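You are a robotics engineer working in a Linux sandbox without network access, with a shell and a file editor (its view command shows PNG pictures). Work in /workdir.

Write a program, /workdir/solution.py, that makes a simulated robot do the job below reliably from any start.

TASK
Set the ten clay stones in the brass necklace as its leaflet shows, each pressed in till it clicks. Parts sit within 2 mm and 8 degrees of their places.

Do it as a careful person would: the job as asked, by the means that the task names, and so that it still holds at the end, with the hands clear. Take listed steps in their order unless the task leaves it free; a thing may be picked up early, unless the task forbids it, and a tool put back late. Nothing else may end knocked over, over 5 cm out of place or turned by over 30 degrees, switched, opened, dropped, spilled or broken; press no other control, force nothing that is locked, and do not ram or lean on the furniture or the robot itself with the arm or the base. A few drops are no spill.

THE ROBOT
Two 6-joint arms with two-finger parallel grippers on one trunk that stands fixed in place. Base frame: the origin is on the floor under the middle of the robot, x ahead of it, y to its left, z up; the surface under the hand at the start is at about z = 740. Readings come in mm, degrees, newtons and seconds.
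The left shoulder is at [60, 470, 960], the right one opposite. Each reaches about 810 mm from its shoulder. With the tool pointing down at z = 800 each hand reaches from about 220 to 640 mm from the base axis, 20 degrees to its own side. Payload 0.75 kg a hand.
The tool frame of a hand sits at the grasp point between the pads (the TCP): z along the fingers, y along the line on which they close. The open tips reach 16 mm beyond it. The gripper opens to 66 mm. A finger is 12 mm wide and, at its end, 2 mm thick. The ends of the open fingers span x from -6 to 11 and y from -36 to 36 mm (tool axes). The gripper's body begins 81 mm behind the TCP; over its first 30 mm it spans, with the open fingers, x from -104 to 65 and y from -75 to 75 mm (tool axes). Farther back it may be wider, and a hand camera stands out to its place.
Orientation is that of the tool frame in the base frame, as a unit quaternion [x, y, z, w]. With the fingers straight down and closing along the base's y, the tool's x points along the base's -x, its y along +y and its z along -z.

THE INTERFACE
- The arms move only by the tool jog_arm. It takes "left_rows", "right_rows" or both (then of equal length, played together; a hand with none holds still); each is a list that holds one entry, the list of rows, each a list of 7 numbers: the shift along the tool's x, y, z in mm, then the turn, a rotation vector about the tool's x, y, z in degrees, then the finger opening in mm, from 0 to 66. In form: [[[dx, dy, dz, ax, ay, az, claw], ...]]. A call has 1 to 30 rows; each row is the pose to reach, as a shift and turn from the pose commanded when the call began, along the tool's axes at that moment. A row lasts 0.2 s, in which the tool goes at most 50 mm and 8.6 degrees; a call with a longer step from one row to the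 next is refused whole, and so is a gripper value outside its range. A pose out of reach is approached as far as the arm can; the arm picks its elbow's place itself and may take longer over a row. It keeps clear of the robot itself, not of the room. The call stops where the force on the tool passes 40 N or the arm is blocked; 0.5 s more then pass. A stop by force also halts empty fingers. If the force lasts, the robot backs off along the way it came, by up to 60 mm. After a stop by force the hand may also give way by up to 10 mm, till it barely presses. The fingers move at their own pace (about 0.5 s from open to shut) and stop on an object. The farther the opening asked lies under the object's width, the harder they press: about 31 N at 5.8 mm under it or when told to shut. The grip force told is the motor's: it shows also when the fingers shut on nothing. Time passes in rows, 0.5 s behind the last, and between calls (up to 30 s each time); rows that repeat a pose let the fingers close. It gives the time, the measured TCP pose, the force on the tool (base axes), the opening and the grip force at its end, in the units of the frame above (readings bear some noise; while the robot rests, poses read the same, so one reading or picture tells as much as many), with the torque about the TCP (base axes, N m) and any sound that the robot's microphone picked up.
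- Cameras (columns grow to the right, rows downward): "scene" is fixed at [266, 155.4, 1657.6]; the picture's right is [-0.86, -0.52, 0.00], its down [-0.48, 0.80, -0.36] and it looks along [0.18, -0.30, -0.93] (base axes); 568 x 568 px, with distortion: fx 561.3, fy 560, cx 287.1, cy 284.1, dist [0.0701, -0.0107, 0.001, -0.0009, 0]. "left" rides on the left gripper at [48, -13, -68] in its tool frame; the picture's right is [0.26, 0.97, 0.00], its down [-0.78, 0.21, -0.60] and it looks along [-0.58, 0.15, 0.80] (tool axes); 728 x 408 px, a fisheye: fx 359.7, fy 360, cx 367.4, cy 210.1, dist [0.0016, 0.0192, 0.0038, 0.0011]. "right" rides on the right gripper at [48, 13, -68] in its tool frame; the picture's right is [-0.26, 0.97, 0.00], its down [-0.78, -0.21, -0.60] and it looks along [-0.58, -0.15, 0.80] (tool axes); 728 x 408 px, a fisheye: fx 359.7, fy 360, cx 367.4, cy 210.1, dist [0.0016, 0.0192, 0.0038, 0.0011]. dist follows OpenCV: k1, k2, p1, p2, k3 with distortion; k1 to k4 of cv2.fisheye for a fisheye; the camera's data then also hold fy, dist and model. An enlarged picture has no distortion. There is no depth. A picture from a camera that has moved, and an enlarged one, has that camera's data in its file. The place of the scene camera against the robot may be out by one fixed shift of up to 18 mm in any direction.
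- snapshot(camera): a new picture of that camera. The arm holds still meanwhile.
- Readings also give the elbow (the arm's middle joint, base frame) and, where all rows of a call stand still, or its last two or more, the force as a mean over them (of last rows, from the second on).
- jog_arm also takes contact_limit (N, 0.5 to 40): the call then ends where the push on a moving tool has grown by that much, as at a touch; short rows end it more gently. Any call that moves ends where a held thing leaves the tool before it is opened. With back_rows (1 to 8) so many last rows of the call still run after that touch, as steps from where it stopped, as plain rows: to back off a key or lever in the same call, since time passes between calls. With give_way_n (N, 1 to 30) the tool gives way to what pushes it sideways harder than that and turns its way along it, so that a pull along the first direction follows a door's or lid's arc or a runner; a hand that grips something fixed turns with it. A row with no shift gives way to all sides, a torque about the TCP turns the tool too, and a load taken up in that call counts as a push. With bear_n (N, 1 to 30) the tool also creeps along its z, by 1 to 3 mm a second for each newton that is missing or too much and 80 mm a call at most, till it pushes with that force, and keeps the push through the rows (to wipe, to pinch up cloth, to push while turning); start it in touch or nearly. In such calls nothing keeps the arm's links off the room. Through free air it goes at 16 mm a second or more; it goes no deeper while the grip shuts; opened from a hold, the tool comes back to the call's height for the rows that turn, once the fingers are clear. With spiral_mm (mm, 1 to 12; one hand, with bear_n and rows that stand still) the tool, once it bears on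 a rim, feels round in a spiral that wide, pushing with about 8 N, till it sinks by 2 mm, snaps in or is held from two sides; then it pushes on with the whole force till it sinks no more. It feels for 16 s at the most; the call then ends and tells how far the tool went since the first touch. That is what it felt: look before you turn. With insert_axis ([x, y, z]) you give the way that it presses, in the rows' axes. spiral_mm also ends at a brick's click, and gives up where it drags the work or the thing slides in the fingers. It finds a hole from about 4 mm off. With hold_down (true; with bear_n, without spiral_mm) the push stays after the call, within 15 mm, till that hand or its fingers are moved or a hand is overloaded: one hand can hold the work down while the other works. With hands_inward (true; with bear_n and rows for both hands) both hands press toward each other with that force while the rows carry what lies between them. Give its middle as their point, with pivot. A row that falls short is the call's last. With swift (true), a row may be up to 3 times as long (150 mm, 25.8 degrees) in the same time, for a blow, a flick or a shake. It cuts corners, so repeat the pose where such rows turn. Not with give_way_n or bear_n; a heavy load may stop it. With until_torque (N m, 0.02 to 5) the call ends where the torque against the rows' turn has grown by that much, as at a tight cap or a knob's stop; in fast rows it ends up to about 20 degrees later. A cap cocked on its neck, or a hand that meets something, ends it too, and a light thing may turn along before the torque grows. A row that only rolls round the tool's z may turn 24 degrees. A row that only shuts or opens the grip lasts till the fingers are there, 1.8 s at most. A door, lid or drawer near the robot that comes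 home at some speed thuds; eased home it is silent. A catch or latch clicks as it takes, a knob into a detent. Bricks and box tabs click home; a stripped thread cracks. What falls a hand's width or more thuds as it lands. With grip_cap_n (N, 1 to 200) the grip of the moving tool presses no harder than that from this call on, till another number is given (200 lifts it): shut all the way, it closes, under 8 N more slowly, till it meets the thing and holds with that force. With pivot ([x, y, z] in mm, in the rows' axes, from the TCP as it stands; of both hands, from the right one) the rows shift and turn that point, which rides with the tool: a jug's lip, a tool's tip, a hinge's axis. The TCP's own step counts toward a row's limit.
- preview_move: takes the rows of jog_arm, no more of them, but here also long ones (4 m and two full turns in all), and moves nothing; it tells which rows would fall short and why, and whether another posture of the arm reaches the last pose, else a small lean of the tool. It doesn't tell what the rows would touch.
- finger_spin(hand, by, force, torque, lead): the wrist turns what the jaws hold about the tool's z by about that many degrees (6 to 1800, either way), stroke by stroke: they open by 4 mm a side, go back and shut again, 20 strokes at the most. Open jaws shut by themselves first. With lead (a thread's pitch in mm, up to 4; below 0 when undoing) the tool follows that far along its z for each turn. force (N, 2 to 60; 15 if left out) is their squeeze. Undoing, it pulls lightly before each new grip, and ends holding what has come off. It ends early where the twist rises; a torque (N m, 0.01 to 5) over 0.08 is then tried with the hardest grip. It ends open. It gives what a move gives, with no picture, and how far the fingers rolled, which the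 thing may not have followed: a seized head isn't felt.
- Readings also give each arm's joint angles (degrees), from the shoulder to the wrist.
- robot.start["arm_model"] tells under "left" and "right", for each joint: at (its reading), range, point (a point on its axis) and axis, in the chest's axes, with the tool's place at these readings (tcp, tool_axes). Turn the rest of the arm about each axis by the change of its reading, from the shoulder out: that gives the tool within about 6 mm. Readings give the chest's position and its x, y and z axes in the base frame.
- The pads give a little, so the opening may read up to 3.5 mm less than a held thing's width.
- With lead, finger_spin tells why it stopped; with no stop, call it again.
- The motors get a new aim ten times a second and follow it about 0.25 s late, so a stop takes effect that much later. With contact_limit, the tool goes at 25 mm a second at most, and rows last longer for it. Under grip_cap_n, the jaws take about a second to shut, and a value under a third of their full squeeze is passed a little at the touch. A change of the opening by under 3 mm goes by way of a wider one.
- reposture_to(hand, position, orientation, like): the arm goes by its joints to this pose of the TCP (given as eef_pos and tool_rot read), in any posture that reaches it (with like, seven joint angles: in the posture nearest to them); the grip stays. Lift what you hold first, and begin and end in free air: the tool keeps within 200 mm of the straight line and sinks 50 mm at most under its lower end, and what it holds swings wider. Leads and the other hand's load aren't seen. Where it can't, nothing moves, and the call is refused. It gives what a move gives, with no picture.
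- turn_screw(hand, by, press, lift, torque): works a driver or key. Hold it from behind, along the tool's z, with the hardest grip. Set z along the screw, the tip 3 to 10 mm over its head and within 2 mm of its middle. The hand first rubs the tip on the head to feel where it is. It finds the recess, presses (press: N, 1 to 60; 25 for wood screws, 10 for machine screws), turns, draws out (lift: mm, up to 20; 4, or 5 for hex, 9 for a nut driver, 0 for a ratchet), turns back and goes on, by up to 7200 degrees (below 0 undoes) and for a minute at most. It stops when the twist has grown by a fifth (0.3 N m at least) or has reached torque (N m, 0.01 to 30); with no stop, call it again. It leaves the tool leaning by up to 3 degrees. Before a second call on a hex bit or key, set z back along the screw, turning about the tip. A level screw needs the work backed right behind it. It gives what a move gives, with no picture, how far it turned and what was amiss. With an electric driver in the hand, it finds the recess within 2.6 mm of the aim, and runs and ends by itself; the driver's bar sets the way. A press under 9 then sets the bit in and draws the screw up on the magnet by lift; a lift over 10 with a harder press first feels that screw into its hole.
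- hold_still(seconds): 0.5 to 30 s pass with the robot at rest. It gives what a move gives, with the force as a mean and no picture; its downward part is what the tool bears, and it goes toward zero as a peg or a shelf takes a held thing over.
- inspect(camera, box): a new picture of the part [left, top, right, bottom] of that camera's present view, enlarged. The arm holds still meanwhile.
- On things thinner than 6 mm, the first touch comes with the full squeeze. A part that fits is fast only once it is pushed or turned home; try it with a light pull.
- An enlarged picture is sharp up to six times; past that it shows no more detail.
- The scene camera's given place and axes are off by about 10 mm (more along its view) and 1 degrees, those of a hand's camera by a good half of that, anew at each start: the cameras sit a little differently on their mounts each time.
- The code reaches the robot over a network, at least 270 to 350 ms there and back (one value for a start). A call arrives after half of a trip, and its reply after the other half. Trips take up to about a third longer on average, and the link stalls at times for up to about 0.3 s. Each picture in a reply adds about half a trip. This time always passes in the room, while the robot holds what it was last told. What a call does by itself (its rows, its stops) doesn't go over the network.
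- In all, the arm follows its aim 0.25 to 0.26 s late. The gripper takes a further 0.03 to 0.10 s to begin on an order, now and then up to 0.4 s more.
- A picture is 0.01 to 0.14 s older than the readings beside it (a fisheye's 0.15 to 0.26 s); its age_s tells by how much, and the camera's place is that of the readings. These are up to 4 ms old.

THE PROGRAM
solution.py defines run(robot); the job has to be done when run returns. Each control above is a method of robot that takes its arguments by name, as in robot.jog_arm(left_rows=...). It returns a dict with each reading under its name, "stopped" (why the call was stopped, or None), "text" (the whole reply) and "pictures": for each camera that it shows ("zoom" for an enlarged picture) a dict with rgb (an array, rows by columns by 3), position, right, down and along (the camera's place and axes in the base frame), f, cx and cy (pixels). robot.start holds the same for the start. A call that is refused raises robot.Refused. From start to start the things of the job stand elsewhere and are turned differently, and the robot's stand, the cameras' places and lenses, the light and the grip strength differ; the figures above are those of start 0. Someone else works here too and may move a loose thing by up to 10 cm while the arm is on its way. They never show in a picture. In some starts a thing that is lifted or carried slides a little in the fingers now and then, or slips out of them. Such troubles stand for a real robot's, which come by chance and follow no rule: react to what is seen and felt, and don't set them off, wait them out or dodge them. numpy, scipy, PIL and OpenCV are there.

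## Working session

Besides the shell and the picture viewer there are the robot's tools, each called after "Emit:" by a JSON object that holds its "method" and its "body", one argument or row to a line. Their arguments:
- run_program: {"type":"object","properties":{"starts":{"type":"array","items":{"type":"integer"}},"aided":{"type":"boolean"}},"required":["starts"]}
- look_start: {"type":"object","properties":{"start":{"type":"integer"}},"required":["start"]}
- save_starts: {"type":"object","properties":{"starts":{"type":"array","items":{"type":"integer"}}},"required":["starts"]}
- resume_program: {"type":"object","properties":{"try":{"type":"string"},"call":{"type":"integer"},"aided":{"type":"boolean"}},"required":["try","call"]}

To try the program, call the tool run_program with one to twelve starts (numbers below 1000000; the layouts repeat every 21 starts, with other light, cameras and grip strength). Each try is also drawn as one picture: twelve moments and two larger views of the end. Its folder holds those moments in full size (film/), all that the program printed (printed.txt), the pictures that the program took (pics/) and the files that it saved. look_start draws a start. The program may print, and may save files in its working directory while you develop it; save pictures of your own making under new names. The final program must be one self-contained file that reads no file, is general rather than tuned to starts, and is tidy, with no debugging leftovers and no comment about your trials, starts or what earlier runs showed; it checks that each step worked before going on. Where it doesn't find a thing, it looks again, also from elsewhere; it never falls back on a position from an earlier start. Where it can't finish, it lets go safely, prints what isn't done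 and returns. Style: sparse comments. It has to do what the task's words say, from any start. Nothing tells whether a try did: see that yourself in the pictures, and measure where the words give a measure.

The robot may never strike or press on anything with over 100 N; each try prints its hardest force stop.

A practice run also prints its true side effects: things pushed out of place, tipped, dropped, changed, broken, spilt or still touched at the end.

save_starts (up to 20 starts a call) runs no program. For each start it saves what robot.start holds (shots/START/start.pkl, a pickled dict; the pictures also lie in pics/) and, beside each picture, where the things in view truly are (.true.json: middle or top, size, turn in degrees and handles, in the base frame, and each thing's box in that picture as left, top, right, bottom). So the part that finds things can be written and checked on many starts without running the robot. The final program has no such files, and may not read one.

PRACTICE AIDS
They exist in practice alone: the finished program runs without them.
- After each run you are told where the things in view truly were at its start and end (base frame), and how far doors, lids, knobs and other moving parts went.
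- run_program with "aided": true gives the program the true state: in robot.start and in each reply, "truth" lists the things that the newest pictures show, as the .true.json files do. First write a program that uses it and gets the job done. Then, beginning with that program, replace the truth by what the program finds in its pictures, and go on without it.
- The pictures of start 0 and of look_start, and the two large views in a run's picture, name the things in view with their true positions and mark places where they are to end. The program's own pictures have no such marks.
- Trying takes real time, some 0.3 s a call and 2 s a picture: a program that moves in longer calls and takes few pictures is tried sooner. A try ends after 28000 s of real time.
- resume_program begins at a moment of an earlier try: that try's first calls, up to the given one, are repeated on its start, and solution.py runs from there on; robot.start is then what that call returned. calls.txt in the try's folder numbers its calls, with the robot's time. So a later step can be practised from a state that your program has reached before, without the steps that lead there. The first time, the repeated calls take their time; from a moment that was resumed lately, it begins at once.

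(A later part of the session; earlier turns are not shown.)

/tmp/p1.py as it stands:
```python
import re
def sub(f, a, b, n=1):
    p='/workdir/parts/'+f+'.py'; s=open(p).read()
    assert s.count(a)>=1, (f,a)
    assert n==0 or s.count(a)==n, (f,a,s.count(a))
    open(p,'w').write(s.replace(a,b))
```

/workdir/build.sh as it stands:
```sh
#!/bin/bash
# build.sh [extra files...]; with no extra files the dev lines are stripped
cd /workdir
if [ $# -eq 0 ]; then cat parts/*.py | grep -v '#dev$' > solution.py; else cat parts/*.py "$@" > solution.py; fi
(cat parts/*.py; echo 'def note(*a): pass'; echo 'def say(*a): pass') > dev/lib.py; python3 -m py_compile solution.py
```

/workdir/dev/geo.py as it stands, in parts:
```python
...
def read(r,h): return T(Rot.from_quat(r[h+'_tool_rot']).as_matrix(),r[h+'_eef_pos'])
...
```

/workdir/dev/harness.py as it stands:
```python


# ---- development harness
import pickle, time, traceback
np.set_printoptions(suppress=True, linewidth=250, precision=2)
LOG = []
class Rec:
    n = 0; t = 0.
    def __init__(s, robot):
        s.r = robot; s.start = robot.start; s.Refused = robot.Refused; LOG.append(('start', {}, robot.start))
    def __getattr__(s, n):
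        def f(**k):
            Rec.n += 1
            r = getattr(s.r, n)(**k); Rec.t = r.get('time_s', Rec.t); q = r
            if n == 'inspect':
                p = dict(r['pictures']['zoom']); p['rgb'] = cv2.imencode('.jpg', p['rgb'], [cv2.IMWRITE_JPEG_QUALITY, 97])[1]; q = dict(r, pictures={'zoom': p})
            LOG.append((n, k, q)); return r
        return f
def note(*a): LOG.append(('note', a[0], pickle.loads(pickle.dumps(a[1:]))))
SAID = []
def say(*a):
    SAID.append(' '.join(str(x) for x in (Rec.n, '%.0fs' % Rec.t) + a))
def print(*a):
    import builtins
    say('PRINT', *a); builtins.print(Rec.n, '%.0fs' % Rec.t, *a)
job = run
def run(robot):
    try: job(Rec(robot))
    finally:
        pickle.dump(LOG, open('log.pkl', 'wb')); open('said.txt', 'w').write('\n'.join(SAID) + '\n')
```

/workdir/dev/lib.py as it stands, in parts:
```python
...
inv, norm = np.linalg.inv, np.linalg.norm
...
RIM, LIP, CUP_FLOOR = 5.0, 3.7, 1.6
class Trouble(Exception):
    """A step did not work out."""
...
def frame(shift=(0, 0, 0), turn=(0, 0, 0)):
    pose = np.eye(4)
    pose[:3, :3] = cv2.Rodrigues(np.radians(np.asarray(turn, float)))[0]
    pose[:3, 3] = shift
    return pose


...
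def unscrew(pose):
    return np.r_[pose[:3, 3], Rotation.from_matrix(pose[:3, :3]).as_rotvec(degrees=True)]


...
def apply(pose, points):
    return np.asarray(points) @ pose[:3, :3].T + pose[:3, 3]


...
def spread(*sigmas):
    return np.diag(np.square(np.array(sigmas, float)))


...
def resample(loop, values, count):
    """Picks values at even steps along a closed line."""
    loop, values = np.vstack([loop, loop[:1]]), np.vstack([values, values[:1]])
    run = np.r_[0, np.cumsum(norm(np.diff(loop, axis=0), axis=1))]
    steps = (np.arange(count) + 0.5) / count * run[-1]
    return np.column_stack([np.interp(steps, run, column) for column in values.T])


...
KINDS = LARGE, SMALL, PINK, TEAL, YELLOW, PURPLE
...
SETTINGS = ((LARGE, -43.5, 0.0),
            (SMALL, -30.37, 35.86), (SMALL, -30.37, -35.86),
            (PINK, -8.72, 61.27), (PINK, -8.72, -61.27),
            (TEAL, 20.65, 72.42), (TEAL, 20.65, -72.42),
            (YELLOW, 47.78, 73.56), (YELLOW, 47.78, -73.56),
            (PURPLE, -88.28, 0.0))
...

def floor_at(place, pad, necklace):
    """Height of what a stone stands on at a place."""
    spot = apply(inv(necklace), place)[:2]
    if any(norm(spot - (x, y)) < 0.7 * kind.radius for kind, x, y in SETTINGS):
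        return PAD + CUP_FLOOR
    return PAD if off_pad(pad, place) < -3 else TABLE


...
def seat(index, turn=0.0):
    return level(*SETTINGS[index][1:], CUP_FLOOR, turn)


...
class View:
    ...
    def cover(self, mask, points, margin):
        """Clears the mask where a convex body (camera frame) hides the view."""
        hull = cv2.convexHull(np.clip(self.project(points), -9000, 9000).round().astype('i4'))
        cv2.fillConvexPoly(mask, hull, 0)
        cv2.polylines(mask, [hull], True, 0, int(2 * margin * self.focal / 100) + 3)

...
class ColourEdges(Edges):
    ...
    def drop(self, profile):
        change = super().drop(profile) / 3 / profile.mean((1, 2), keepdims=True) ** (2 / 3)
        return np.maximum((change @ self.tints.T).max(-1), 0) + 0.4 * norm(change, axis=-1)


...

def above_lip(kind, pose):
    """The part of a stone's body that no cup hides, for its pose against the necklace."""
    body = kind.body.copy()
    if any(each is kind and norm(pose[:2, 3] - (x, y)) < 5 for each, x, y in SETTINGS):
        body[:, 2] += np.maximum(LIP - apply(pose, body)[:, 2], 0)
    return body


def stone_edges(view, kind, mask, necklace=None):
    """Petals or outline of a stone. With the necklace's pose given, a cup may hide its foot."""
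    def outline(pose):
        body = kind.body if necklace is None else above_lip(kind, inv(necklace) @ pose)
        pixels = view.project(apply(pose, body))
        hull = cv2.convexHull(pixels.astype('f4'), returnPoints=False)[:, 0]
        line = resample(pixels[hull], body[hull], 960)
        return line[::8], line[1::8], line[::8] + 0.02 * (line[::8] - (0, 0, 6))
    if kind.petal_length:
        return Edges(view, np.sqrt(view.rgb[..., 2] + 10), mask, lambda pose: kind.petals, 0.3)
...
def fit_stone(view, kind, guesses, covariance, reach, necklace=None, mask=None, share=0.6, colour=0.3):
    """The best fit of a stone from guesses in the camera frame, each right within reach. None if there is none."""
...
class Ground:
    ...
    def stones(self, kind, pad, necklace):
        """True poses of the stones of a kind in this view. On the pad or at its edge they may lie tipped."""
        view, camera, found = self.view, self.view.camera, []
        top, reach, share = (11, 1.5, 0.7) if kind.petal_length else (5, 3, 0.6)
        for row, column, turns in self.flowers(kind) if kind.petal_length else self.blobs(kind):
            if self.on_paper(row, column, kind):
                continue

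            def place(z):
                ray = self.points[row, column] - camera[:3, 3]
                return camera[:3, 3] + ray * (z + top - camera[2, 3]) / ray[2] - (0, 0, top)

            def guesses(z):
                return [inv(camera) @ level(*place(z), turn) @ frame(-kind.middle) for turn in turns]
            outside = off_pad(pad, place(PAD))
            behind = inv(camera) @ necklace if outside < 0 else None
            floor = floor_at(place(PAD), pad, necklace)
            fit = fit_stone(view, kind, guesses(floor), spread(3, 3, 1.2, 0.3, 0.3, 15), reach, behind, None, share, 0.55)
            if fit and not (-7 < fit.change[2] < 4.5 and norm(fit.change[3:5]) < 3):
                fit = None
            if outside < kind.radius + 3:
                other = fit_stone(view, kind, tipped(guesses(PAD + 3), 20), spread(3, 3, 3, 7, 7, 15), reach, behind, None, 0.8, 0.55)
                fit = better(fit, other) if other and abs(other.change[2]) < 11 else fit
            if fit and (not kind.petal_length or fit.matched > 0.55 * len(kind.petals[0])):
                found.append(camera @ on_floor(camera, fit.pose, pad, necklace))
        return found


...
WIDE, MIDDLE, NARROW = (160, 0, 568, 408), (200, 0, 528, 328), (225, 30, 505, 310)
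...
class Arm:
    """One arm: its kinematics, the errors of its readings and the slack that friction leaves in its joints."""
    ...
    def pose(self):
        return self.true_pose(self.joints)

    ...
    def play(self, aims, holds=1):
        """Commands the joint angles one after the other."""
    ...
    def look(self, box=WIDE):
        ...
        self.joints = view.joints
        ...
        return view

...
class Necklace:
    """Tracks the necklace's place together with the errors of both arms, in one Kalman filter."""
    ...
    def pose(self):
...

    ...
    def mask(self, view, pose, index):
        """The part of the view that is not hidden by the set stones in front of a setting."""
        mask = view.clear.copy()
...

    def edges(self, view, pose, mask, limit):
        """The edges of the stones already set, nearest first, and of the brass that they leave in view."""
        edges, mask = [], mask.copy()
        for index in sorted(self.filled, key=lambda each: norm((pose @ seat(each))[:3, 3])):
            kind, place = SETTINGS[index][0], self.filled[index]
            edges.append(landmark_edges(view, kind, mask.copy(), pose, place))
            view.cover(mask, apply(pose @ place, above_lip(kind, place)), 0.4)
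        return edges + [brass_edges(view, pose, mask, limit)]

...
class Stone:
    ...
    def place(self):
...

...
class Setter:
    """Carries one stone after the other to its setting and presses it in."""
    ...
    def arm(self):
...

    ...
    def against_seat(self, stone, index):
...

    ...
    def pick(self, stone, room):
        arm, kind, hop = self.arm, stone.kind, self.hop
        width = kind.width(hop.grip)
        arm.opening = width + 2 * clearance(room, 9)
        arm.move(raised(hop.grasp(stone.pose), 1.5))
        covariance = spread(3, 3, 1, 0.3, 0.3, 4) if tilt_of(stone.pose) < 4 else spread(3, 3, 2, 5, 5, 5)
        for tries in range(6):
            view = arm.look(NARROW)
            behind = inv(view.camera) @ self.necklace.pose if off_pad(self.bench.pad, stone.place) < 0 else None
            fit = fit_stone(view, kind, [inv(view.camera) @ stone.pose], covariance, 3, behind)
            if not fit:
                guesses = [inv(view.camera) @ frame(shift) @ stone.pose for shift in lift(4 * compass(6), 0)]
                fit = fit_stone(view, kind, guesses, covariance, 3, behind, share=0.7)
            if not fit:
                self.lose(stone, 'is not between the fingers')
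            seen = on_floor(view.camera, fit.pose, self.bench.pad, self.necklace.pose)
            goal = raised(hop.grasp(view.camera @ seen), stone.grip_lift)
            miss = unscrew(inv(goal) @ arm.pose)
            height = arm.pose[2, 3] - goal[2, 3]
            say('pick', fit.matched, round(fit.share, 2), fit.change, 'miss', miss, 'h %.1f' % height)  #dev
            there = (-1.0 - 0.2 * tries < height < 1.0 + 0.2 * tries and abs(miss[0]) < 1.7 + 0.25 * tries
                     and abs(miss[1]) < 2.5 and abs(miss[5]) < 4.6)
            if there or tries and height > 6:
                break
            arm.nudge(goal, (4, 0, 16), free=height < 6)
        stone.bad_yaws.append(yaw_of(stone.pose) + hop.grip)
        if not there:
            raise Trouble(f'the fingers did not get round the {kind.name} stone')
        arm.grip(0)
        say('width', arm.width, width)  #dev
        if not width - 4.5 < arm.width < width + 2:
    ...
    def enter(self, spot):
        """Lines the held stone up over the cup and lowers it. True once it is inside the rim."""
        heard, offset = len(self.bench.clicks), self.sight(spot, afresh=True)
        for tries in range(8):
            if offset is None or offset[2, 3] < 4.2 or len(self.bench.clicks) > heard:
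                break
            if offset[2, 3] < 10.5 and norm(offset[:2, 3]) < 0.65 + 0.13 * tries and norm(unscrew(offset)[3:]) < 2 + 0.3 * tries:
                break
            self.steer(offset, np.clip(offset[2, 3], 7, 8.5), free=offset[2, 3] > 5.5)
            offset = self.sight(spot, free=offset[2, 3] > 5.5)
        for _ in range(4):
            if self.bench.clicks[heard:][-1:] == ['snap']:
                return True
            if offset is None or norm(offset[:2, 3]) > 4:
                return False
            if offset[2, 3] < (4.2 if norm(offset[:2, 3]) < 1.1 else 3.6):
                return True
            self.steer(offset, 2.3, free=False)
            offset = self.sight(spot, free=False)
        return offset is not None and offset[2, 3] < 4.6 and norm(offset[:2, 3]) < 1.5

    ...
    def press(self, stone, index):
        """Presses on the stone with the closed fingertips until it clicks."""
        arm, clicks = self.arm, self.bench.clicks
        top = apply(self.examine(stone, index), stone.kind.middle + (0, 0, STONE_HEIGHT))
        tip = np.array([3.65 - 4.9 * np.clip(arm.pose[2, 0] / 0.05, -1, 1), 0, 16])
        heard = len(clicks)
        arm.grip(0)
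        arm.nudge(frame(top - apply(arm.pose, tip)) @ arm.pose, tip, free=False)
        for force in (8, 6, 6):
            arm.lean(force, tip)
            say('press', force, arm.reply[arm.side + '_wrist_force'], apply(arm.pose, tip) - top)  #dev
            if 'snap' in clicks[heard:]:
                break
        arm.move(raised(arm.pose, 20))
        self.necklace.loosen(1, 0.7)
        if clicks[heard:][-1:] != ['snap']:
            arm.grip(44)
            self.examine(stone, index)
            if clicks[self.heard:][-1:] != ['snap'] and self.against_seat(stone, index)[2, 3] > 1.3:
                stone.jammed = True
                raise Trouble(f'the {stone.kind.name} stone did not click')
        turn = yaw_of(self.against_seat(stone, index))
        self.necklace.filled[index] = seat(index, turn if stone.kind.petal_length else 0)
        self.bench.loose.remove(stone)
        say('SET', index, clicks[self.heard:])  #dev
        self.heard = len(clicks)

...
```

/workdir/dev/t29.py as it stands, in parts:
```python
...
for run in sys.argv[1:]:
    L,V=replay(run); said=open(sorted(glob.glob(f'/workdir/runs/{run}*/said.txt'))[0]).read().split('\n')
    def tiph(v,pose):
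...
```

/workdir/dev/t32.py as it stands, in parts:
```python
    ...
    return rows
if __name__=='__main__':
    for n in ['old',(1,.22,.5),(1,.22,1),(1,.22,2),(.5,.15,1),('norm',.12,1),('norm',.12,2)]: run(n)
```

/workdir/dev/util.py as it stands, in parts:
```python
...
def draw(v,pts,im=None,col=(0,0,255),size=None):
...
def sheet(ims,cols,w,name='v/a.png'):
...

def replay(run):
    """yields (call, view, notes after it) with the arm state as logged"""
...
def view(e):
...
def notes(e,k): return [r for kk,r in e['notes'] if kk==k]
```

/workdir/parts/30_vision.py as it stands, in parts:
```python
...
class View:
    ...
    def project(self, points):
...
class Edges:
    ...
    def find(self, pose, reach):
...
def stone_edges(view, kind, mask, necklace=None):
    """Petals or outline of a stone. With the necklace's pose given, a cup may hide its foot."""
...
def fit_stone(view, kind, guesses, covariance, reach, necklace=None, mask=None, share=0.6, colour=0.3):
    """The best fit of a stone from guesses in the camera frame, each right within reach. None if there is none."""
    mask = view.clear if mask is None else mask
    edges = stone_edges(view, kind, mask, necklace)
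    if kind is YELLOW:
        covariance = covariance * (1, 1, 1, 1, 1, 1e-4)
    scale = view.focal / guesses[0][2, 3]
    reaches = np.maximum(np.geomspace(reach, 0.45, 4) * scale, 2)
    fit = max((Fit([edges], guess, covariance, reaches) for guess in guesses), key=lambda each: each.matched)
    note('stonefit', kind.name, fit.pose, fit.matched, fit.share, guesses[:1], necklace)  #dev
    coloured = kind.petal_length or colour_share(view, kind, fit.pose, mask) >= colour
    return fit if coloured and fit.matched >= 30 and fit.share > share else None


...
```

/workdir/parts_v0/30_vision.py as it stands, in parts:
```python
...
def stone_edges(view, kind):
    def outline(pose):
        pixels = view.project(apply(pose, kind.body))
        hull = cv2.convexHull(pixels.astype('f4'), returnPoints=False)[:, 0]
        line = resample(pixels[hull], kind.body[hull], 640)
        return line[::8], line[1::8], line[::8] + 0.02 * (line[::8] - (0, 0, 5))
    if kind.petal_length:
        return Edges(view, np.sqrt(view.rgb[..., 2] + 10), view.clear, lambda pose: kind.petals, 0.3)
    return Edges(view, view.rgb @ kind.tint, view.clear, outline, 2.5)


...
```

```bash
cd /workdir/dev && cat > t30.py <<'E'
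from util import *
import re
def cases(runs,what=('pick','held','seated')):
    for run in runs:
        L,V=replay(run); said=open(sorted(glob.glob(f'/workdir/runs/{run}*/said.txt'))[0]).read().split('\n')
        for l in said:
            w=l.split()
            if len(w)<3 or not w[0].isdigit(): continue
            t=w[2]
            if 'not between' in l: t='pick'
            if t in what and int(w[0]) in V:
                e=V[int(w[0])]; F=notes(e,'stonefit')
                if F: yield run,int(w[0]),t,e,F
if __name__=='__main__':
    ims=[]
    for a in sys.argv[1:]:
        run,cs=a.split(':'); L,V=replay(run)
        for c in map(int,cs.split(',')):
            e=V[c]; v=view(e); r=notes(e,'stonefit')[0]; k=[k for k in KINDS if k.name==r[0]][0]
            E=stone_edges(v,k,v.clear,r[5]); pts,pix,acr,n=E.find(r[1],2.7)
            ctr=v.project(apply(r[1],[(0,0,5)]))[0].astype(int); R=110
            a_=np.pad(draw(v,np.zeros((0,3))),((R,R),(R,R),(0,0)))
            for m in (0,1):
                im=cv2.resize(a_[ctr[1]:ctr[1]+2*R,ctr[0]:ctr[0]+2*R],None,fx=3,fy=3,interpolation=cv2.INTER_CUBIC)
                if m:
                    for u in v.project(apply(r[1],E.shape(r[1])[0])): cv2.circle(im,tuple(((u-ctr+R+.5)*3).astype(int)),1,(255,255,255),-1)
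                    for u in pix: cv2.circle(im,tuple(((u-ctr+R+.5)*3).astype(int)),2,(0,255,0),-1)
                ims.append(im)
            print(c,len(pts),n,v.rgb.shape)
    sheet(ims,4,480)
E
python3 t30.py 015_start6:127,135,140,156 2>&1 | grep -v Warn; cd ..; grep -h -A1 -B1 "press" runs/01[235]_*/said.txt | awk '/snap None/{s=1;next} /press/{if(s&&!d){c[n]++;d=1} n++; next} {} ' ; python3 - <<'E'
import glob,collections
C=collections.Counter()
for f in glob.glob('/workdir/runs/01[235]_*/said.txt'):
    n=0; got=None; inpress=False
    for l in open(f):
        if ' seated ' in l and not inpress: n=0; got=None
        if '!! snap' in l and got is None: got=n
        if ' press ' in l: n+=1; inpress=True
        if ' SET ' in l or 'PRINT' in l:
            if inpress: C[(got,n)]+=1
            inpress=False
print(C)
E
```

```text
127 115 120 (728, 728, 3)
135 120 120 (728, 728, 3)
140 89 120 (728, 728, 3)
156 114 120 (728, 728, 3)
Counter({(0, 1): 231, (None, 3): 43, (1, 2): 11, (None, 1): 6, (None, 2): 1, (2, 3): 1})
```

View /workdir/v/a.png

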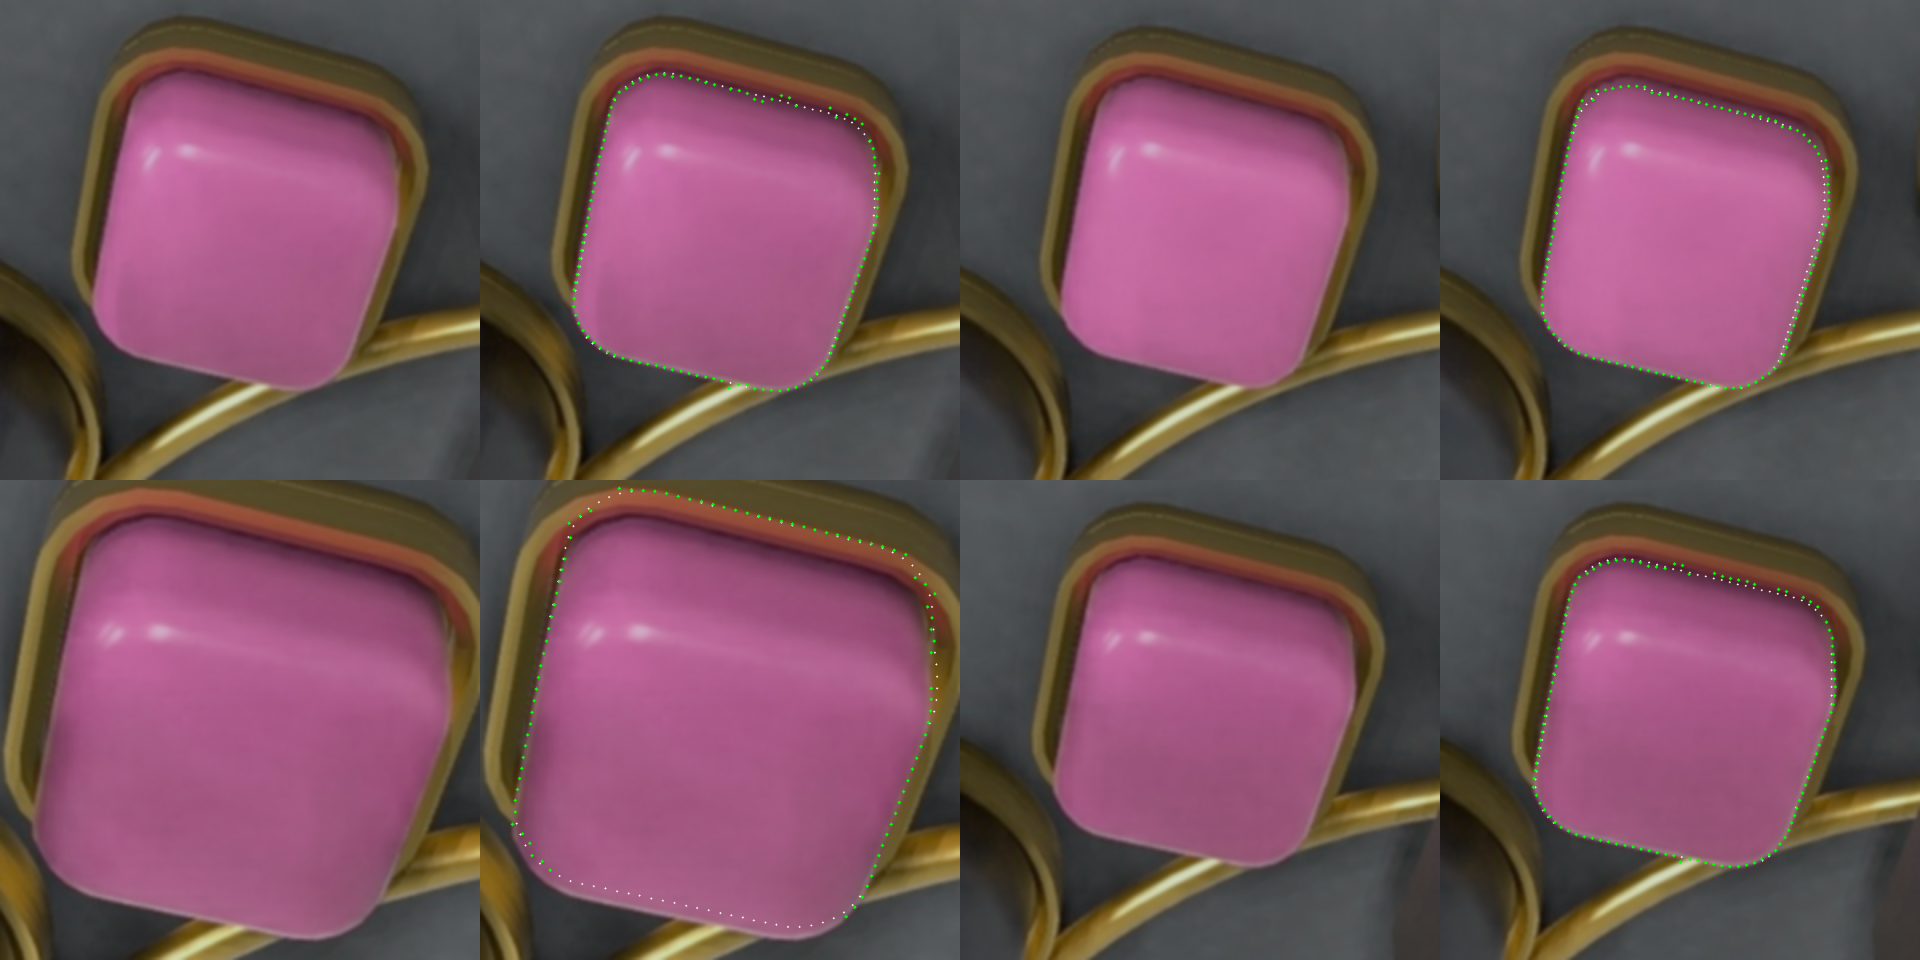

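```bash
cd /workdir && cat > /tmp/p4.py <<'E'
exec(open('/tmp/p1.py').read())
sub('30_vision',"/ 3 / profile.mean((1, 2), keepdims=True) ** (2 / 3)","/ 3 / (profile.mean((1, 2), keepdims=True) + 1) ** (2 / 3)")
sub('30_vision','''def above_lip(kind, pose):
    """The part of a stone's body that no cup hides, for its pose against the necklace."""
    body = kind.body.copy()
    if any(each is kind and norm(pose[:2, 3] - (x, y)) < 5 for each, x, y in SETTINGS):
        body[:, 2] += np.maximum(LIP - apply(pose, body)[:, 2], 0)
    return body


''','')
sub('30_vision','''        body = kind.body if necklace is None else above_lip(kind, inv(necklace) @ pose)
        pixels = view.project(apply(pose, body))
        hull = cv2.convexHull(pixels.astype('f4'), returnPoints=False)[:, 0]
        line = resample(pixels[hull], body[hull], 960)
        return line[::8], line[1::8], line[::8] + 0.02 * (line[::8] - (0, 0, 6))
''','''        pixels = view.project(apply(pose, kind.body))
        hull = cv2.convexHull(pixels.astype('f4'), returnPoints=False)[:, 0]
        line = resample(pixels[hull], kind.body[hull], 960).reshape(-1, 8, 3)
        if necklace is not None and over_cup((inv(necklace) @ pose)[:2, 3]):
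            heights = apply(inv(necklace) @ pose, line[:, 0])[:, 2]
            line = line[heights >= min(RIM - 0.5, np.median(heights))]
        return line[:, 0], line[:, 1], line[:, 0] + 0.02 * (line[:, 0] - (0, 0, 6))
''')
sub('20_parts','''def floor_at(place, pad, necklace):
    """Height of what a stone stands on at a place."""
    spot = apply(inv(necklace), place)[:2]
    if any(norm(spot - (x, y)) < 0.7 * kind.radius for kind, x, y in SETTINGS):
''','''def over_cup(spot):
    return any(norm(spot - (x, y)) < 0.7 * kind.radius for kind, x, y in SETTINGS)


def floor_at(place, pad, necklace):
    """Height of what a stone stands on at a place."""
    if over_cup(apply(inv(necklace), place)[:2]):
''')
sub('50_necklace',"view.cover(mask, apply(pose @ place, above_lip(kind, place)), 0.4)","view.cover(mask, apply(pose @ place, np.maximum(kind.body, (-99, -99, LIP - CUP_FLOOR))), 0.4)")
sub('30_vision',"            if outside < kind.radius + 3:\n","            if outside < kind.radius + 3 and not (fit and fit.share > 0.9):\n")
E
cp dev/lib.py dev/lib_old.py; python3 /tmp/p4.py && ./build.sh dev/harness.py && cd dev && cat > t42.py <<'E'
from t30 import *
import lib_old,warnings; warnings.simplefilter('ignore')
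out=[]
runs=[r.split('/')[-1] for r in sorted(glob.glob('/workdir/runs/01[35]_*'))]
for run in runs:
    said=open(f'/workdir/runs/{run}/said.txt').read().split('\n'); st={}; s=0
    for l in said:
        w=l.split()
        if '!! snap' in l: s=1
        if '!! pop' in l or ' SET ' in l: s=0
        if len(w)>2 and w[2]=='seated': st[int(w[0])]=s
    for _,c,t,e,F in cases([run],('seated',)):
        k=[k for k in KINDS if k.name==F[0][0]][0]
        if k.petal_length: continue
        v=view(e); r=F[0]; N=notes(e,'neckfit')[-1]; nk=Necklace([]); nk.filled=N[4]
        idx=min(range(10),key=lambda i:norm((N[0]@seat(i))[:3,3]-r[1][:3,3])); mask=nk.mask(v,N[0],idx)
        spot=r[4][0]@frame((0,0,-.5)); row=[run,c,k.name,st[c]]
        for M in (lib_old,sys.modules['lib']):
            kk=[q for q in M.KINDS if q.name==k.name][0]
            f=M.fit_stone(v,kk,[spot@frame((0,0,z)) for z in(.5,2)],spread(.5,.5,1.2,2,2,2),1.5,N[0],mask,0,0)
            row.append(np.r_[unscrew(inv(spot)@f.pose),f.share,f.matched] if f else np.full(8,np.nan))
        out.append(row)
pickle.dump(out,open('seated.pkl','wb'))
for k in KINDS[2:]:
  for s in(0,1):
    for j in(4,5):
        a=np.array([r[j] for r in out if r[2]==k.name and r[3]==s])
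        print(k.name[:4],s,'old new'.split()[j-4],len(a),'z',np.nanpercentile(a[:,2],(0,10,50,90,100)),'xy',np.nanpercentile(norm(a[:,:2],axis=1),(50,100)),'tilt',np.nanpercentile(norm(a[:,3:5],axis=1),(50,100)),'yaw',np.nanmax(abs(a[:,5])).round(1),'share',np.nanpercentile(a[:,6],(0,10,50)),'n',np.nanmin(a[:,7]),np.isnan(a[:,0]).sum())
E
python3 t42.py
```

```text
pink 0 old 46 z [-0.77  0.27  1.74  2.19  2.68] xy [0.32 0.88] tilt [0.75 5.53] yaw 1.3 share [0.78 0.9  0.98] n 93.0 0
pink 0 new 46 z [0.41 0.76 1.88 2.16 2.69] xy [0.35 0.61] tilt [0.39 5.39] yaw 1.2 share [0.84 0.98 1.  ] n 65.0 0
pink 1 old 19 z [-0.79 -0.36  0.77  1.27  2.05] xy [0.41 1.2 ] tilt [2.16 9.27] yaw 1.0 share [0.76 0.82 0.93] n 91.0 0
pink 1 new 19 z [0.38 0.55 0.76 1.06 1.16] xy [0.2  0.41] tilt [0.35 0.79] yaw 0.6 share [0.98 0.99 1.  ] n 65.0 0
teal 0 old 52 z [-0.05  0.22  1.5   1.87  2.02] xy [0.24 0.61] tilt [0.61 1.5 ] yaw 5.7 share [0.83 0.93 0.99] n 100.0 0
teal 0 new 52 z [0.2  0.59 1.66 1.94 2.05] xy [0.31 0.69] tilt [0.68 1.75] yaw 5.7 share [0.97 0.99 1.  ] n 67.0 0
teal 1 old 4 z [0.4  0.52 0.91 1.06 1.09] xy [0.85 1.28] tilt [1.52 2.14] yaw 0.7 share [0.78 0.78 0.81] n 94.0 0
teal 1 new 4 z [0.54 0.55 0.63 0.75 0.77] xy [0.42 0.55] tilt [1.64 1.94] yaw 0.7 share [1. 1. 1.] n 68.0 0
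yell 0 old 34 z [1.96 2.07 2.31 2.56 2.84] xy [0.47 1.02] tilt [0.85 3.66] yaw 0.0 share [0.87 0.94 1.  ] n 104.0 0
yell 0 new 34 z [1.75 1.9  2.25 2.59 2.89] xy [0.41 1.05] tilt [0.63 2.14] yaw 0.0 share [0.91 0.97 1.  ] n 71.0 0
yell 1 old 17 z [-0.82 -0.65  0.56  1.07  1.3 ] xy [0.18 0.81] tilt [1.11 2.23] yaw 0.0 share [0.8  0.85 0.93] n 96.0 0
yell 1 new 17 z [0.6  0.8  0.95 1.14 1.2 ] xy [0.19 0.3 ] tilt [0.8  0.91] yaw 0.0 share [0.97 0.98 0.99] n 68.0 0
purp 0 old 16 z [0.04 1.45 2.1  2.26 2.29] xy [0.46 0.67] tilt [0.63 2.2 ] yaw 4.7 share [0.92 0.93 1.  ] n 110.0 0
purp 0 new 16 z [0.82 1.6  2.12 2.27 2.28] xy [0.47 0.67] tilt [0.59 0.98] yaw 4.6 share [0.93 0.96 1.  ] n 75.0 0
purp 1 old 7 z [-0.45 -0.09  0.38  1.06  1.92] xy [0.27 0.51] tilt [0.48 5.65] yaw 1.3 share [0.86 0.9  0.97] n 103.0 0
purp 1 new 7 z [0.66 0.76 0.96 1.61 1.95] xy [0.26 0.48] tilt [0.34 0.91] yaw 0.9 share [1. 1. 1.] n 62.0 0
```

```bash
cd /workdir && cat > /tmp/p5.py <<'E'
exec(open('/tmp/p1.py').read())
J='80_job'
sub(J,"        for tries in range(6):\n            view = arm.look(NARROW)\n","        height = 0.0\n        for tries in range(6):\n            view, was_high = arm.look(NARROW), height > 6\n")
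sub(J,"if there or tries and height > 6:","if there or was_high and height > 6:")
sub(J,"return offset is not None and offset[2, 3] < 4.6 and norm(offset[:2, 3]) < 1.5","return offset is not None and offset[2, 3] < 5.5 and norm(offset[:2, 3]) < (1.5 if offset[2, 3] < 4.6 else 1.1)")
sub(J,"        for force in (8, 6, 6):\n","        for force in (8,) if clicks[self.heard:][-1:] == ['snap'] else (8, 5, 5):\n")
sub(J,"self.against_seat(stone, index)[2, 3] > 1.3:","self.against_seat(stone, index)[2, 3] > 1.4:")
E
python3 /tmp/p5.py && cat > dev/drop.py <<'E'


# ---- injected drops
DROP = {'armed': False, 'open': None, 'done': set()}
RNG = np.random.default_rng()
_carry, _follow, _get = Setter.carry, Arm.follow, Rec.__getattr__
def carry(self, spot):
    if id(self.stone.kind) not in DROP['done'] :
        DROP['done'].add(id(self.stone.kind)); DROP['armed'] = True
    _carry(self, spot)
def follow(self, path, free=True):
    if not DROP['armed']: return _follow(self, path, free)
    DROP['armed'] = False
    k = RNG.integers(2, min(len(path), 18) + 1); DROP['open'] = self.width + 10
    _follow(self, path[:k], free); DROP['open'] = None
    self.play([]); self.play([])
    say('DROPPED at', self.pose[:3, 3], k, len(path))
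    raise Trouble('injected drop')
def get(s, n):
    f = _get(s, n)
    def g(**k):
        if DROP['open'] and n == 'jog_arm':
            for row in list(k.values())[0][0][-2:]: row[6] = DROP['open']
        return f(**k)
    return g
Setter.carry, Arm.follow, Rec.__getattr__ = carry, follow, get
E
./build.sh dev/harness.py dev/drop.py
```

```text
(no output)
```

Emit:
{"method": "run_program", "body": {
  "starts": [1,2,4,9,16,5]
}}

```text
start 1: the program ran to its end; ended at 483 s after 255 calls; force stops 0; side effects: none; picture: runs/016_start1/film.png
truly, at the start (base frame, mm): large daisy stone middle [362.0, -195.0, 745.0], turned 20.0 degrees; small daisy stone middle [535.0, 226.0, 745.0], turned -152.0 degrees; small daisy stone middle [309.0, -326.0, 745.0], turned 62.0 degrees; square pink stone middle [243.0, 15.0, 745.0], turned -124.0 degrees; square pink stone middle [308.0, -212.0, 745.0], turned -99.0 degrees; oval teal stone middle [498.0, 117.0, 745.0], turned -30.0 degrees; oval teal stone middle [512.0, -187.0, 745.0], turned 52.0 degrees; round yellow stone middle [385.0, 225.0, 745.0], turned -81.0 degrees; round yellow stone middle [484.0, -240.0, 745.0], turned -11.0 degrees; purple teardrop stone middle [321.0, -258.0, 745.0], turned -179.0 degrees; brass necklace middle [394.0, -40.0, 753.0], turned -90.0 degrees; setting pad middle [395.0, -40.0, 745.0], turned -90.0 degrees; die disc middle [425.0, 300.0, 757.0], turned -90.0 degrees; brass piston middle [335.0, 305.0, 748.0], turned -90.0 degrees; die rest middle [425.0, 300.0, 747.0], turned -90.0 degrees; necklace leaflet middle [702.0, -56.0, 873.0], turned -103.0 degrees
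truly, at the end (base frame, mm): large daisy stone middle [350.0, -40.0, 757.0], turned 45.0 degrees; small daisy stone middle [363.0, -4.0, 757.0], turned -90.0 degrees; small daisy stone middle [349.0, -257.0, 753.0], turned 38.0 degrees; square pink stone middle [243.0, 15.0, 745.0], turned -124.0 degrees; square pink stone middle [308.0, -212.0, 745.0], turned -99.0 degrees; oval teal stone middle [498.0, 117.0, 745.0], turned -30.0 degrees; oval teal stone middle [512.0, -187.0, 745.0], turned 52.0 degrees; round yellow stone middle [385.0, 225.0, 745.0], turned -81.0 degrees; round yellow stone middle [484.0, -240.0, 745.0], turned -11.0 degrees; purple teardrop stone middle [320.0, -255.0, 745.0], turned -179.0 degrees; extruder nozzle middle [365.0, 360.0, 749.0], turned -90.0 degrees; brass piston middle [335.0, 305.0, 748.0], turned -90.0 degrees; extruder stand middle [425.0, 485.0, 765.0], turned -90.0 degrees; die disc middle [425.0, 300.0, 757.0], turned -90.0 degrees; die rest middle [425.0, 300.0, 747.0], turned -90.0 degrees; extruder barrel middle [495.0, 355.0, 783.0], turned -90.0 degrees
42 84s Trying again: injected drop.
79 131s Trying again: injected drop.
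253 477s Stopped: no small daisy stone was found.
255 483s Not set: small daisy, pink square, pink square, teal oval, teal oval, yellow round, yellow round, purple teardrop.

start 2: the program ran to its end; ended at 564 s after 386 calls; force stops 0; side effects: none; picture: runs/016_start2/film.png
truly, at the start (base frame, mm): large daisy stone middle [292.0, -241.0, 745.0], turned 2.0 degrees; small daisy stone middle [547.0, 143.0, 745.0], turned -67.0 degrees; small daisy stone middle [287.0, 18.0, 745.0], turned 41.0 degrees; square pink stone middle [625.0, -73.0, 745.0], turned -65.0 degrees; square pink stone middle [468.0, -267.0, 745.0], turned -178.0 degrees; oval teal stone middle [281.0, -28.0, 745.0], turned 166.0 degrees; oval teal stone middle [613.0, -194.0, 745.0], turned -43.0 degrees; round yellow stone middle [500.0, 235.0, 745.0], turned -138.0 degrees; round yellow stone middle [388.0, -264.0, 745.0], turned -32.0 degrees; purple teardrop stone middle [427.0, 212.0, 745.0], turned -3.0 degrees; brass necklace middle [444.0, -40.0, 753.0], turned -90.0 degrees; setting pad middle [445.0, -40.0, 745.0], turned -90.0 degrees; brass piston middle [385.0, 305.0, 748.0], turned -90.0 degrees; die disc middle [475.0, 300.0, 757.0], turned -90.0 degrees; die rest middle [475.0, 300.0, 747.0], turned -90.0 degrees
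truly, at the end (base frame, mm): large daisy stone middle [401.0, -40.0, 757.0], turned -44.0 degrees; small daisy stone middle [414.0, -4.0, 757.0], turned -89.0 degrees; small daisy stone middle [414.0, -75.0, 757.0], turned 55.0 degrees; square pink stone middle [435.0, 21.0, 757.0], turned -90.0 degrees; square pink stone middle [436.0, -101.0, 757.0], turned -90.0 degrees; oval teal stone middle [464.0, 32.0, 757.0], turned -91.0 degrees; oval teal stone middle [465.0, -111.0, 757.0], turned -89.0 degrees; round yellow stone middle [491.0, 34.0, 757.0], turned 152.0 degrees; round yellow stone middle [492.0, -112.0, 757.0], turned -76.0 degrees; purple teardrop stone middle [360.0, -40.0, 757.0], turned -89.0 degrees; extruder nozzle middle [415.0, 360.0, 749.0], turned -90.0 degrees; brass piston middle [385.0, 305.0, 748.0], turned -90.0 degrees; extruder stand middle [475.0, 485.0, 765.0], turned -90.0 degrees; die disc middle [475.0, 300.0, 757.0], turned -90.0 degrees; die rest middle [475.0, 300.0, 747.0], turned -90.0 degrees; extruder barrel middle [545.0, 355.0, 783.0], turned -90.0 degrees
40 77s Trying again: injected drop.
83 141s Trying again: injected drop.
163 255s Trying again: injected drop.
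221 328s Trying again: injected drop.
283 412s Trying again: injected drop.
353 512s Trying again: injected drop.
386 564s All ten stones are set.

start 4: the program ran to its end; ended at 452 s after 290 calls; force stops 0; side effects: none; picture: runs/016_start4/film.png
truly, at the start (base frame, mm): large daisy stone middle [483.0, -299.0, 745.0], turned -4.0 degrees; small daisy stone middle [536.0, 183.0, 745.0], turned 90.0 degrees; small daisy stone middle [457.0, -213.0, 745.0], turned -56.0 degrees; square pink stone middle [377.0, 122.0, 745.0], turned 161.0 degrees; square pink stone middle [373.0, -249.0, 745.0], turned 128.0 degrees; oval teal stone middle [428.0, 123.0, 745.0], turned 104.0 degrees; oval teal stone middle [341.0, -194.0, 745.0], turned 179.0 degrees; round yellow stone middle [488.0, 227.0, 745.0], turned -136.0 degrees; round yellow stone middle [535.0, -202.0, 745.0], turned -65.0 degrees; purple teardrop stone middle [614.0, 170.0, 745.0], turned -54.0 degrees; brass necklace middle [494.0, -40.0, 753.0], turned -90.0 degrees; setting pad middle [495.0, -40.0, 745.0], turned -90.0 degrees; brass piston middle [435.0, 305.0, 748.0], turned -90.0 degrees; die disc middle [525.0, 300.0, 757.0], turned -90.0 degrees; die rest middle [525.0, 300.0, 747.0], turned -90.0 degrees; extruder nozzle middle [465.0, 360.0, 749.0], turned -90.0 degrees
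truly, at the end (base frame, mm): large daisy stone middle [437.0, -20.0, 757.0], turned 15.0 degrees; small daisy stone middle [442.0, 18.0, 757.0], turned -4.0 degrees; small daisy stone middle [458.0, -51.0, 757.0], turned -3.0 degrees; square pink stone middle [417.0, 121.0, 745.0], turned -140.0 degrees; square pink stone middle [373.0, -249.0, 745.0], turned 128.0 degrees; oval teal stone middle [438.0, 129.0, 745.0], turned 76.0 degrees; oval teal stone middle [341.0, -194.0, 745.0], turned 179.0 degrees; round yellow stone middle [488.0, 227.0, 745.0], turned -136.0 degrees; round yellow stone middle [535.0, -202.0, 745.0], turned -65.0 degrees; purple teardrop stone middle [614.0, 170.0, 745.0], turned -54.0 degrees; extruder nozzle middle [465.0, 360.0, 749.0], turned -90.0 degrees; brass piston middle [435.0, 305.0, 748.0], turned -90.0 degrees; extruder stand middle [525.0, 485.0, 765.0], turned -90.0 degrees; die disc middle [525.0, 300.0, 757.0], turned -90.0 degrees; die rest middle [525.0, 300.0, 747.0], turned -90.0 degrees; extruder barrel middle [595.0, 355.0, 783.0], turned -90.0 degrees
43 84s Trying again: injected drop.
76 129s Trying again: injected drop.
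136 216s Trying again: injected drop.
179 284s Trying again: the pink square stone did not enter its setting.
198 313s Trying again: the pink square stone is not where it was.
216 337s Trying again: the fingers did not get round the pink square stone.
236 367s Trying again: the fingers did not get round the pink square stone.
253 392s Trying again: the fingers did not get round the pink square stone.
270 417s Trying again: the fingers did not get round the pink square stone.
287 443s Stopped: the fingers did not get round the pink square stone.
290 451s Not set: pink square, pink square, teal oval, teal oval, yellow round, yellow round, purple teardrop.

start 9: the program ran to its end; ended at 642 s after 462 calls; force stops 0; side effects: none; picture: runs/016_start9/film.png
truly, at the start (base frame, mm): large daisy stone middle [453.0, -193.0, 745.0], turned -169.0 degrees; small daisy stone middle [401.0, 194.0, 745.0], turned 42.0 degrees; small daisy stone middle [309.0, -255.0, 745.0], turned 50.0 degrees; square pink stone middle [317.0, 117.0, 745.0], turned 91.0 degrees; square pink stone middle [612.0, -282.0, 745.0], turned -176.0 degrees; oval teal stone middle [478.0, 225.0, 745.0], turned -63.0 degrees; oval teal stone middle [543.0, -188.0, 745.0], turned 12.0 degrees; round yellow stone middle [512.0, 182.0, 745.0], turned -15.0 degrees; round yellow stone middle [503.0, -253.0, 745.0], turned -165.0 degrees; purple teardrop stone middle [460.0, 154.0, 745.0], turned 65.0 degrees; brass necklace middle [444.0, -40.0, 753.0], turned -90.0 degrees; setting pad middle [445.0, -40.0, 745.0], turned -90.0 degrees; brass piston middle [385.0, 305.0, 748.0], turned -90.0 degrees; necklace leaflet middle [732.0, 0.0, 873.0], turned -85.0 degrees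; die disc middle [475.0, 300.0, 757.0], turned -90.0 degrees; die rest middle [475.0, 300.0, 747.0], turned -90.0 degrees
truly, at the end (base frame, mm): large daisy stone middle [400.0, -39.0, 757.0], turned -134.0 degrees; small daisy stone middle [413.0, -4.0, 757.0], turned -89.0 degrees; small daisy stone middle [414.0, -75.0, 757.0], turned 55.0 degrees; square pink stone middle [435.0, 22.0, 757.0], turned 0.0 degrees; square pink stone middle [435.0, -100.0, 757.0], turned -180.0 degrees; oval teal stone middle [464.0, 33.0, 757.0], turned -90.0 degrees; oval teal stone middle [465.0, -111.0, 757.0], turned -89.0 degrees; round yellow stone middle [491.0, 34.0, 757.0], turned 39.0 degrees; round yellow stone middle [492.0, -112.0, 757.0], turned -165.0 degrees; purple teardrop stone middle [360.0, -39.0, 757.0], turned -90.0 degrees; extruder nozzle middle [415.0, 360.0, 749.0], turned -90.0 degrees; brass piston middle [385.0, 305.0, 748.0], turned -90.0 degrees; extruder stand middle [475.0, 485.0, 765.0], turned -90.0 degrees; die disc middle [475.0, 300.0, 757.0], turned -90.0 degrees; die rest middle [475.0, 300.0, 747.0], turned -90.0 degrees; extruder barrel middle [545.0, 355.0, 783.0], turned -90.0 degrees
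36 74s Trying again: the large daisy stone is not where it was.
49 92s Trying again: injected drop.
104 148s Trying again: the large daisy stone did not enter its setting.
158 212s Trying again: injected drop.
230 310s Trying again: injected drop.
297 408s Trying again: injected drop.
362 492s Trying again: injected drop.
430 592s Trying again: injected drop.
462 642s All ten stones are set.

start 16: the program ran to its end; ended at 504 s after 383 calls; force stops 0; side effects: none; picture: runs/016_start16/film.png
truly, at the start (base frame, mm): large daisy stone middle [429.0, -350.0, 745.0], turned -111.0 degrees; small daisy stone middle [359.0, 158.0, 745.0], turned -112.0 degrees; small daisy stone middle [320.0, -295.0, 745.0], turned -64.0 degrees; square pink stone middle [274.0, 249.0, 745.0], turned 109.0 degrees; square pink stone middle [514.0, -213.0, 745.0], turned 18.0 degrees; oval teal stone middle [523.0, 164.0, 745.0], turned -90.0 degrees; oval teal stone middle [243.0, -61.0, 745.0], turned 143.0 degrees; round yellow stone middle [408.0, 140.0, 745.0], turned -132.0 degrees; round yellow stone middle [512.0, -296.0, 745.0], turned 51.0 degrees; purple teardrop stone middle [245.0, 141.0, 745.0], turned -162.0 degrees; brass necklace middle [394.0, -40.0, 753.0], turned -90.0 degrees; setting pad middle [395.0, -40.0, 745.0], turned -90.0 degrees; brass piston middle [335.0, 305.0, 748.0], turned -90.0 degrees; necklace leaflet middle [685.0, -46.0, 873.0], turned -90.0 degrees; die disc middle [425.0, 300.0, 757.0], turned -90.0 degrees; die rest middle [425.0, 300.0, 747.0], turned -90.0 degrees
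truly, at the end (base frame, mm): large daisy stone middle [348.0, -38.0, 757.0], turned -88.0 degrees; small daisy stone middle [360.0, -2.0, 757.0], turned -160.0 degrees; small daisy stone middle [363.0, -73.0, 757.0], turned -16.0 degrees; square pink stone middle [380.0, 25.0, 757.0], turned -88.0 degrees; square pink stone middle [514.0, -213.0, 745.0], turned 18.0 degrees; oval teal stone middle [523.0, 164.0, 745.0], turned -90.0 degrees; oval teal stone middle [243.0, -61.0, 745.0], turned 143.0 degrees; round yellow stone middle [408.0, 140.0, 745.0], turned -132.0 degrees; round yellow stone middle [512.0, -296.0, 745.0], turned 51.0 degrees; purple teardrop stone middle [245.0, 141.0, 745.0], turned -162.0 degrees; extruder nozzle middle [365.0, 360.0, 749.0], turned -90.0 degrees; brass piston middle [335.0, 305.0, 748.0], turned -90.0 degrees; extruder stand middle [425.0, 485.0, 765.0], turned -90.0 degrees; die disc middle [425.0, 300.0, 757.0], turned -90.0 degrees; die rest middle [425.0, 300.0, 747.0], turned -90.0 degrees; extruder barrel middle [495.0, 355.0, 783.0], turned -90.0 degrees
43 86s Trying again: injected drop.
84 140s Trying again: injected drop.
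150 230s Trying again: injected drop.
180 270s Trying again: the pink square stone did not click.
225 318s Trying again: the pink square stone did not click.
258 356s Trying again: the pink square stone did not click.
293 395s Trying again: the pink square stone did not click.
326 431s Trying again: the pink square stone did not click.
351 461s Trying again: the pink square stone did not click.
380 494s Stopped: the pink square stone did not click.
383 504s Not set: pink square, pink square, teal oval, teal oval, yellow round, yellow round, purple teardrop.

start 5: the program ran to its end; ended at 562 s after 425 calls; force stops 0; side effects: none; picture: runs/016_start5/film.png
truly, at the start (base frame, mm): large daisy stone middle [350.0, -357.0, 745.0], turned 95.0 degrees; small daisy stone middle [352.0, 66.0, 745.0], turned -18.0 degrees; small daisy stone middle [279.0, -255.0, 745.0], turned -62.0 degrees; square pink stone middle [455.0, 76.0, 745.0], turned -86.0 degrees; square pink stone middle [477.0, -279.0, 745.0], turned 159.0 degrees; oval teal stone middle [279.0, 73.0, 745.0], turned 155.0 degrees; oval teal stone middle [233.0, -38.0, 745.0], turned 24.0 degrees; round yellow stone middle [436.0, -258.0, 745.0], turned -74.0 degrees; round yellow stone middle [268.0, -326.0, 745.0], turned 172.0 degrees; purple teardrop stone middle [405.0, 88.0, 745.0], turned 173.0 degrees; brass necklace middle [394.0, -90.0, 753.0], turned -90.0 degrees; setting pad middle [395.0, -90.0, 745.0], turned -90.0 degrees; brass piston middle [335.0, 255.0, 748.0], turned -90.0 degrees; die disc middle [425.0, 250.0, 757.0], turned -90.0 degrees; die rest middle [425.0, 250.0, 747.0], turned -90.0 degrees; extruder nozzle middle [365.0, 310.0, 749.0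], turned -90.0 degrees
truly, at the end (base frame, mm): large daisy stone middle [350.0, -91.0, 757.0], turned 136.0 degrees; small daisy stone middle [363.0, -56.0, 757.0], turned 54.0 degrees; small daisy stone middle [363.0, -127.0, 757.0], turned -18.0 degrees; square pink stone middle [384.0, -30.0, 757.0], turned -90.0 degrees; square pink stone middle [384.0, -152.0, 757.0], turned 90.0 degrees; oval teal stone middle [413.0, -163.0, 757.0], turned 90.0 degrees; oval teal stone middle [413.0, -19.0, 757.0], turned -90.0 degrees; round yellow stone middle [441.0, -18.0, 757.0], turned -81.0 degrees; round yellow stone middle [268.0, -326.0, 745.0], turned 172.0 degrees; purple teardrop stone middle [405.0, 88.0, 745.0], turned 173.0 degrees; extruder stand middle [425.0, 435.0, 765.0], turned -90.0 degrees; extruder nozzle middle [365.0, 310.0, 749.0], turned -90.0 degrees; brass piston middle [335.0, 255.0, 748.0], turned -90.0 degrees; extruder barrel middle [495.0, 305.0, 783.0], turned -90.0 degrees; die disc middle [425.0, 250.0, 757.0], turned -90.0 degrees; die rest middle [425.0, 250.0, 747.0], turned -90.0 degrees
42 79s Trying again: injected drop.
77 120s Trying again: injected drop.
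103 155s Trying again: the small daisy stone is not where it was.
152 222s Trying again: injected drop.
212 305s Trying again: injected drop.
291 404s Trying again: injected drop.
324 441s Trying again: the yellow round stone did not click.
355 474s Trying again: the yellow round stone did not click.
360 479s Trying again: the yellow round stone is not between the fingers.
373 496s Trying again: the yellow round stone did not click.
378 502s Trying again: the yellow round stone is not between the fingers.
391 519s Trying again: the yellow round stone did not click.
422 552s Stopped: the yellow round stone did not click.
425 562s Not set: yellow round, yellow round, purple teardrop.
```

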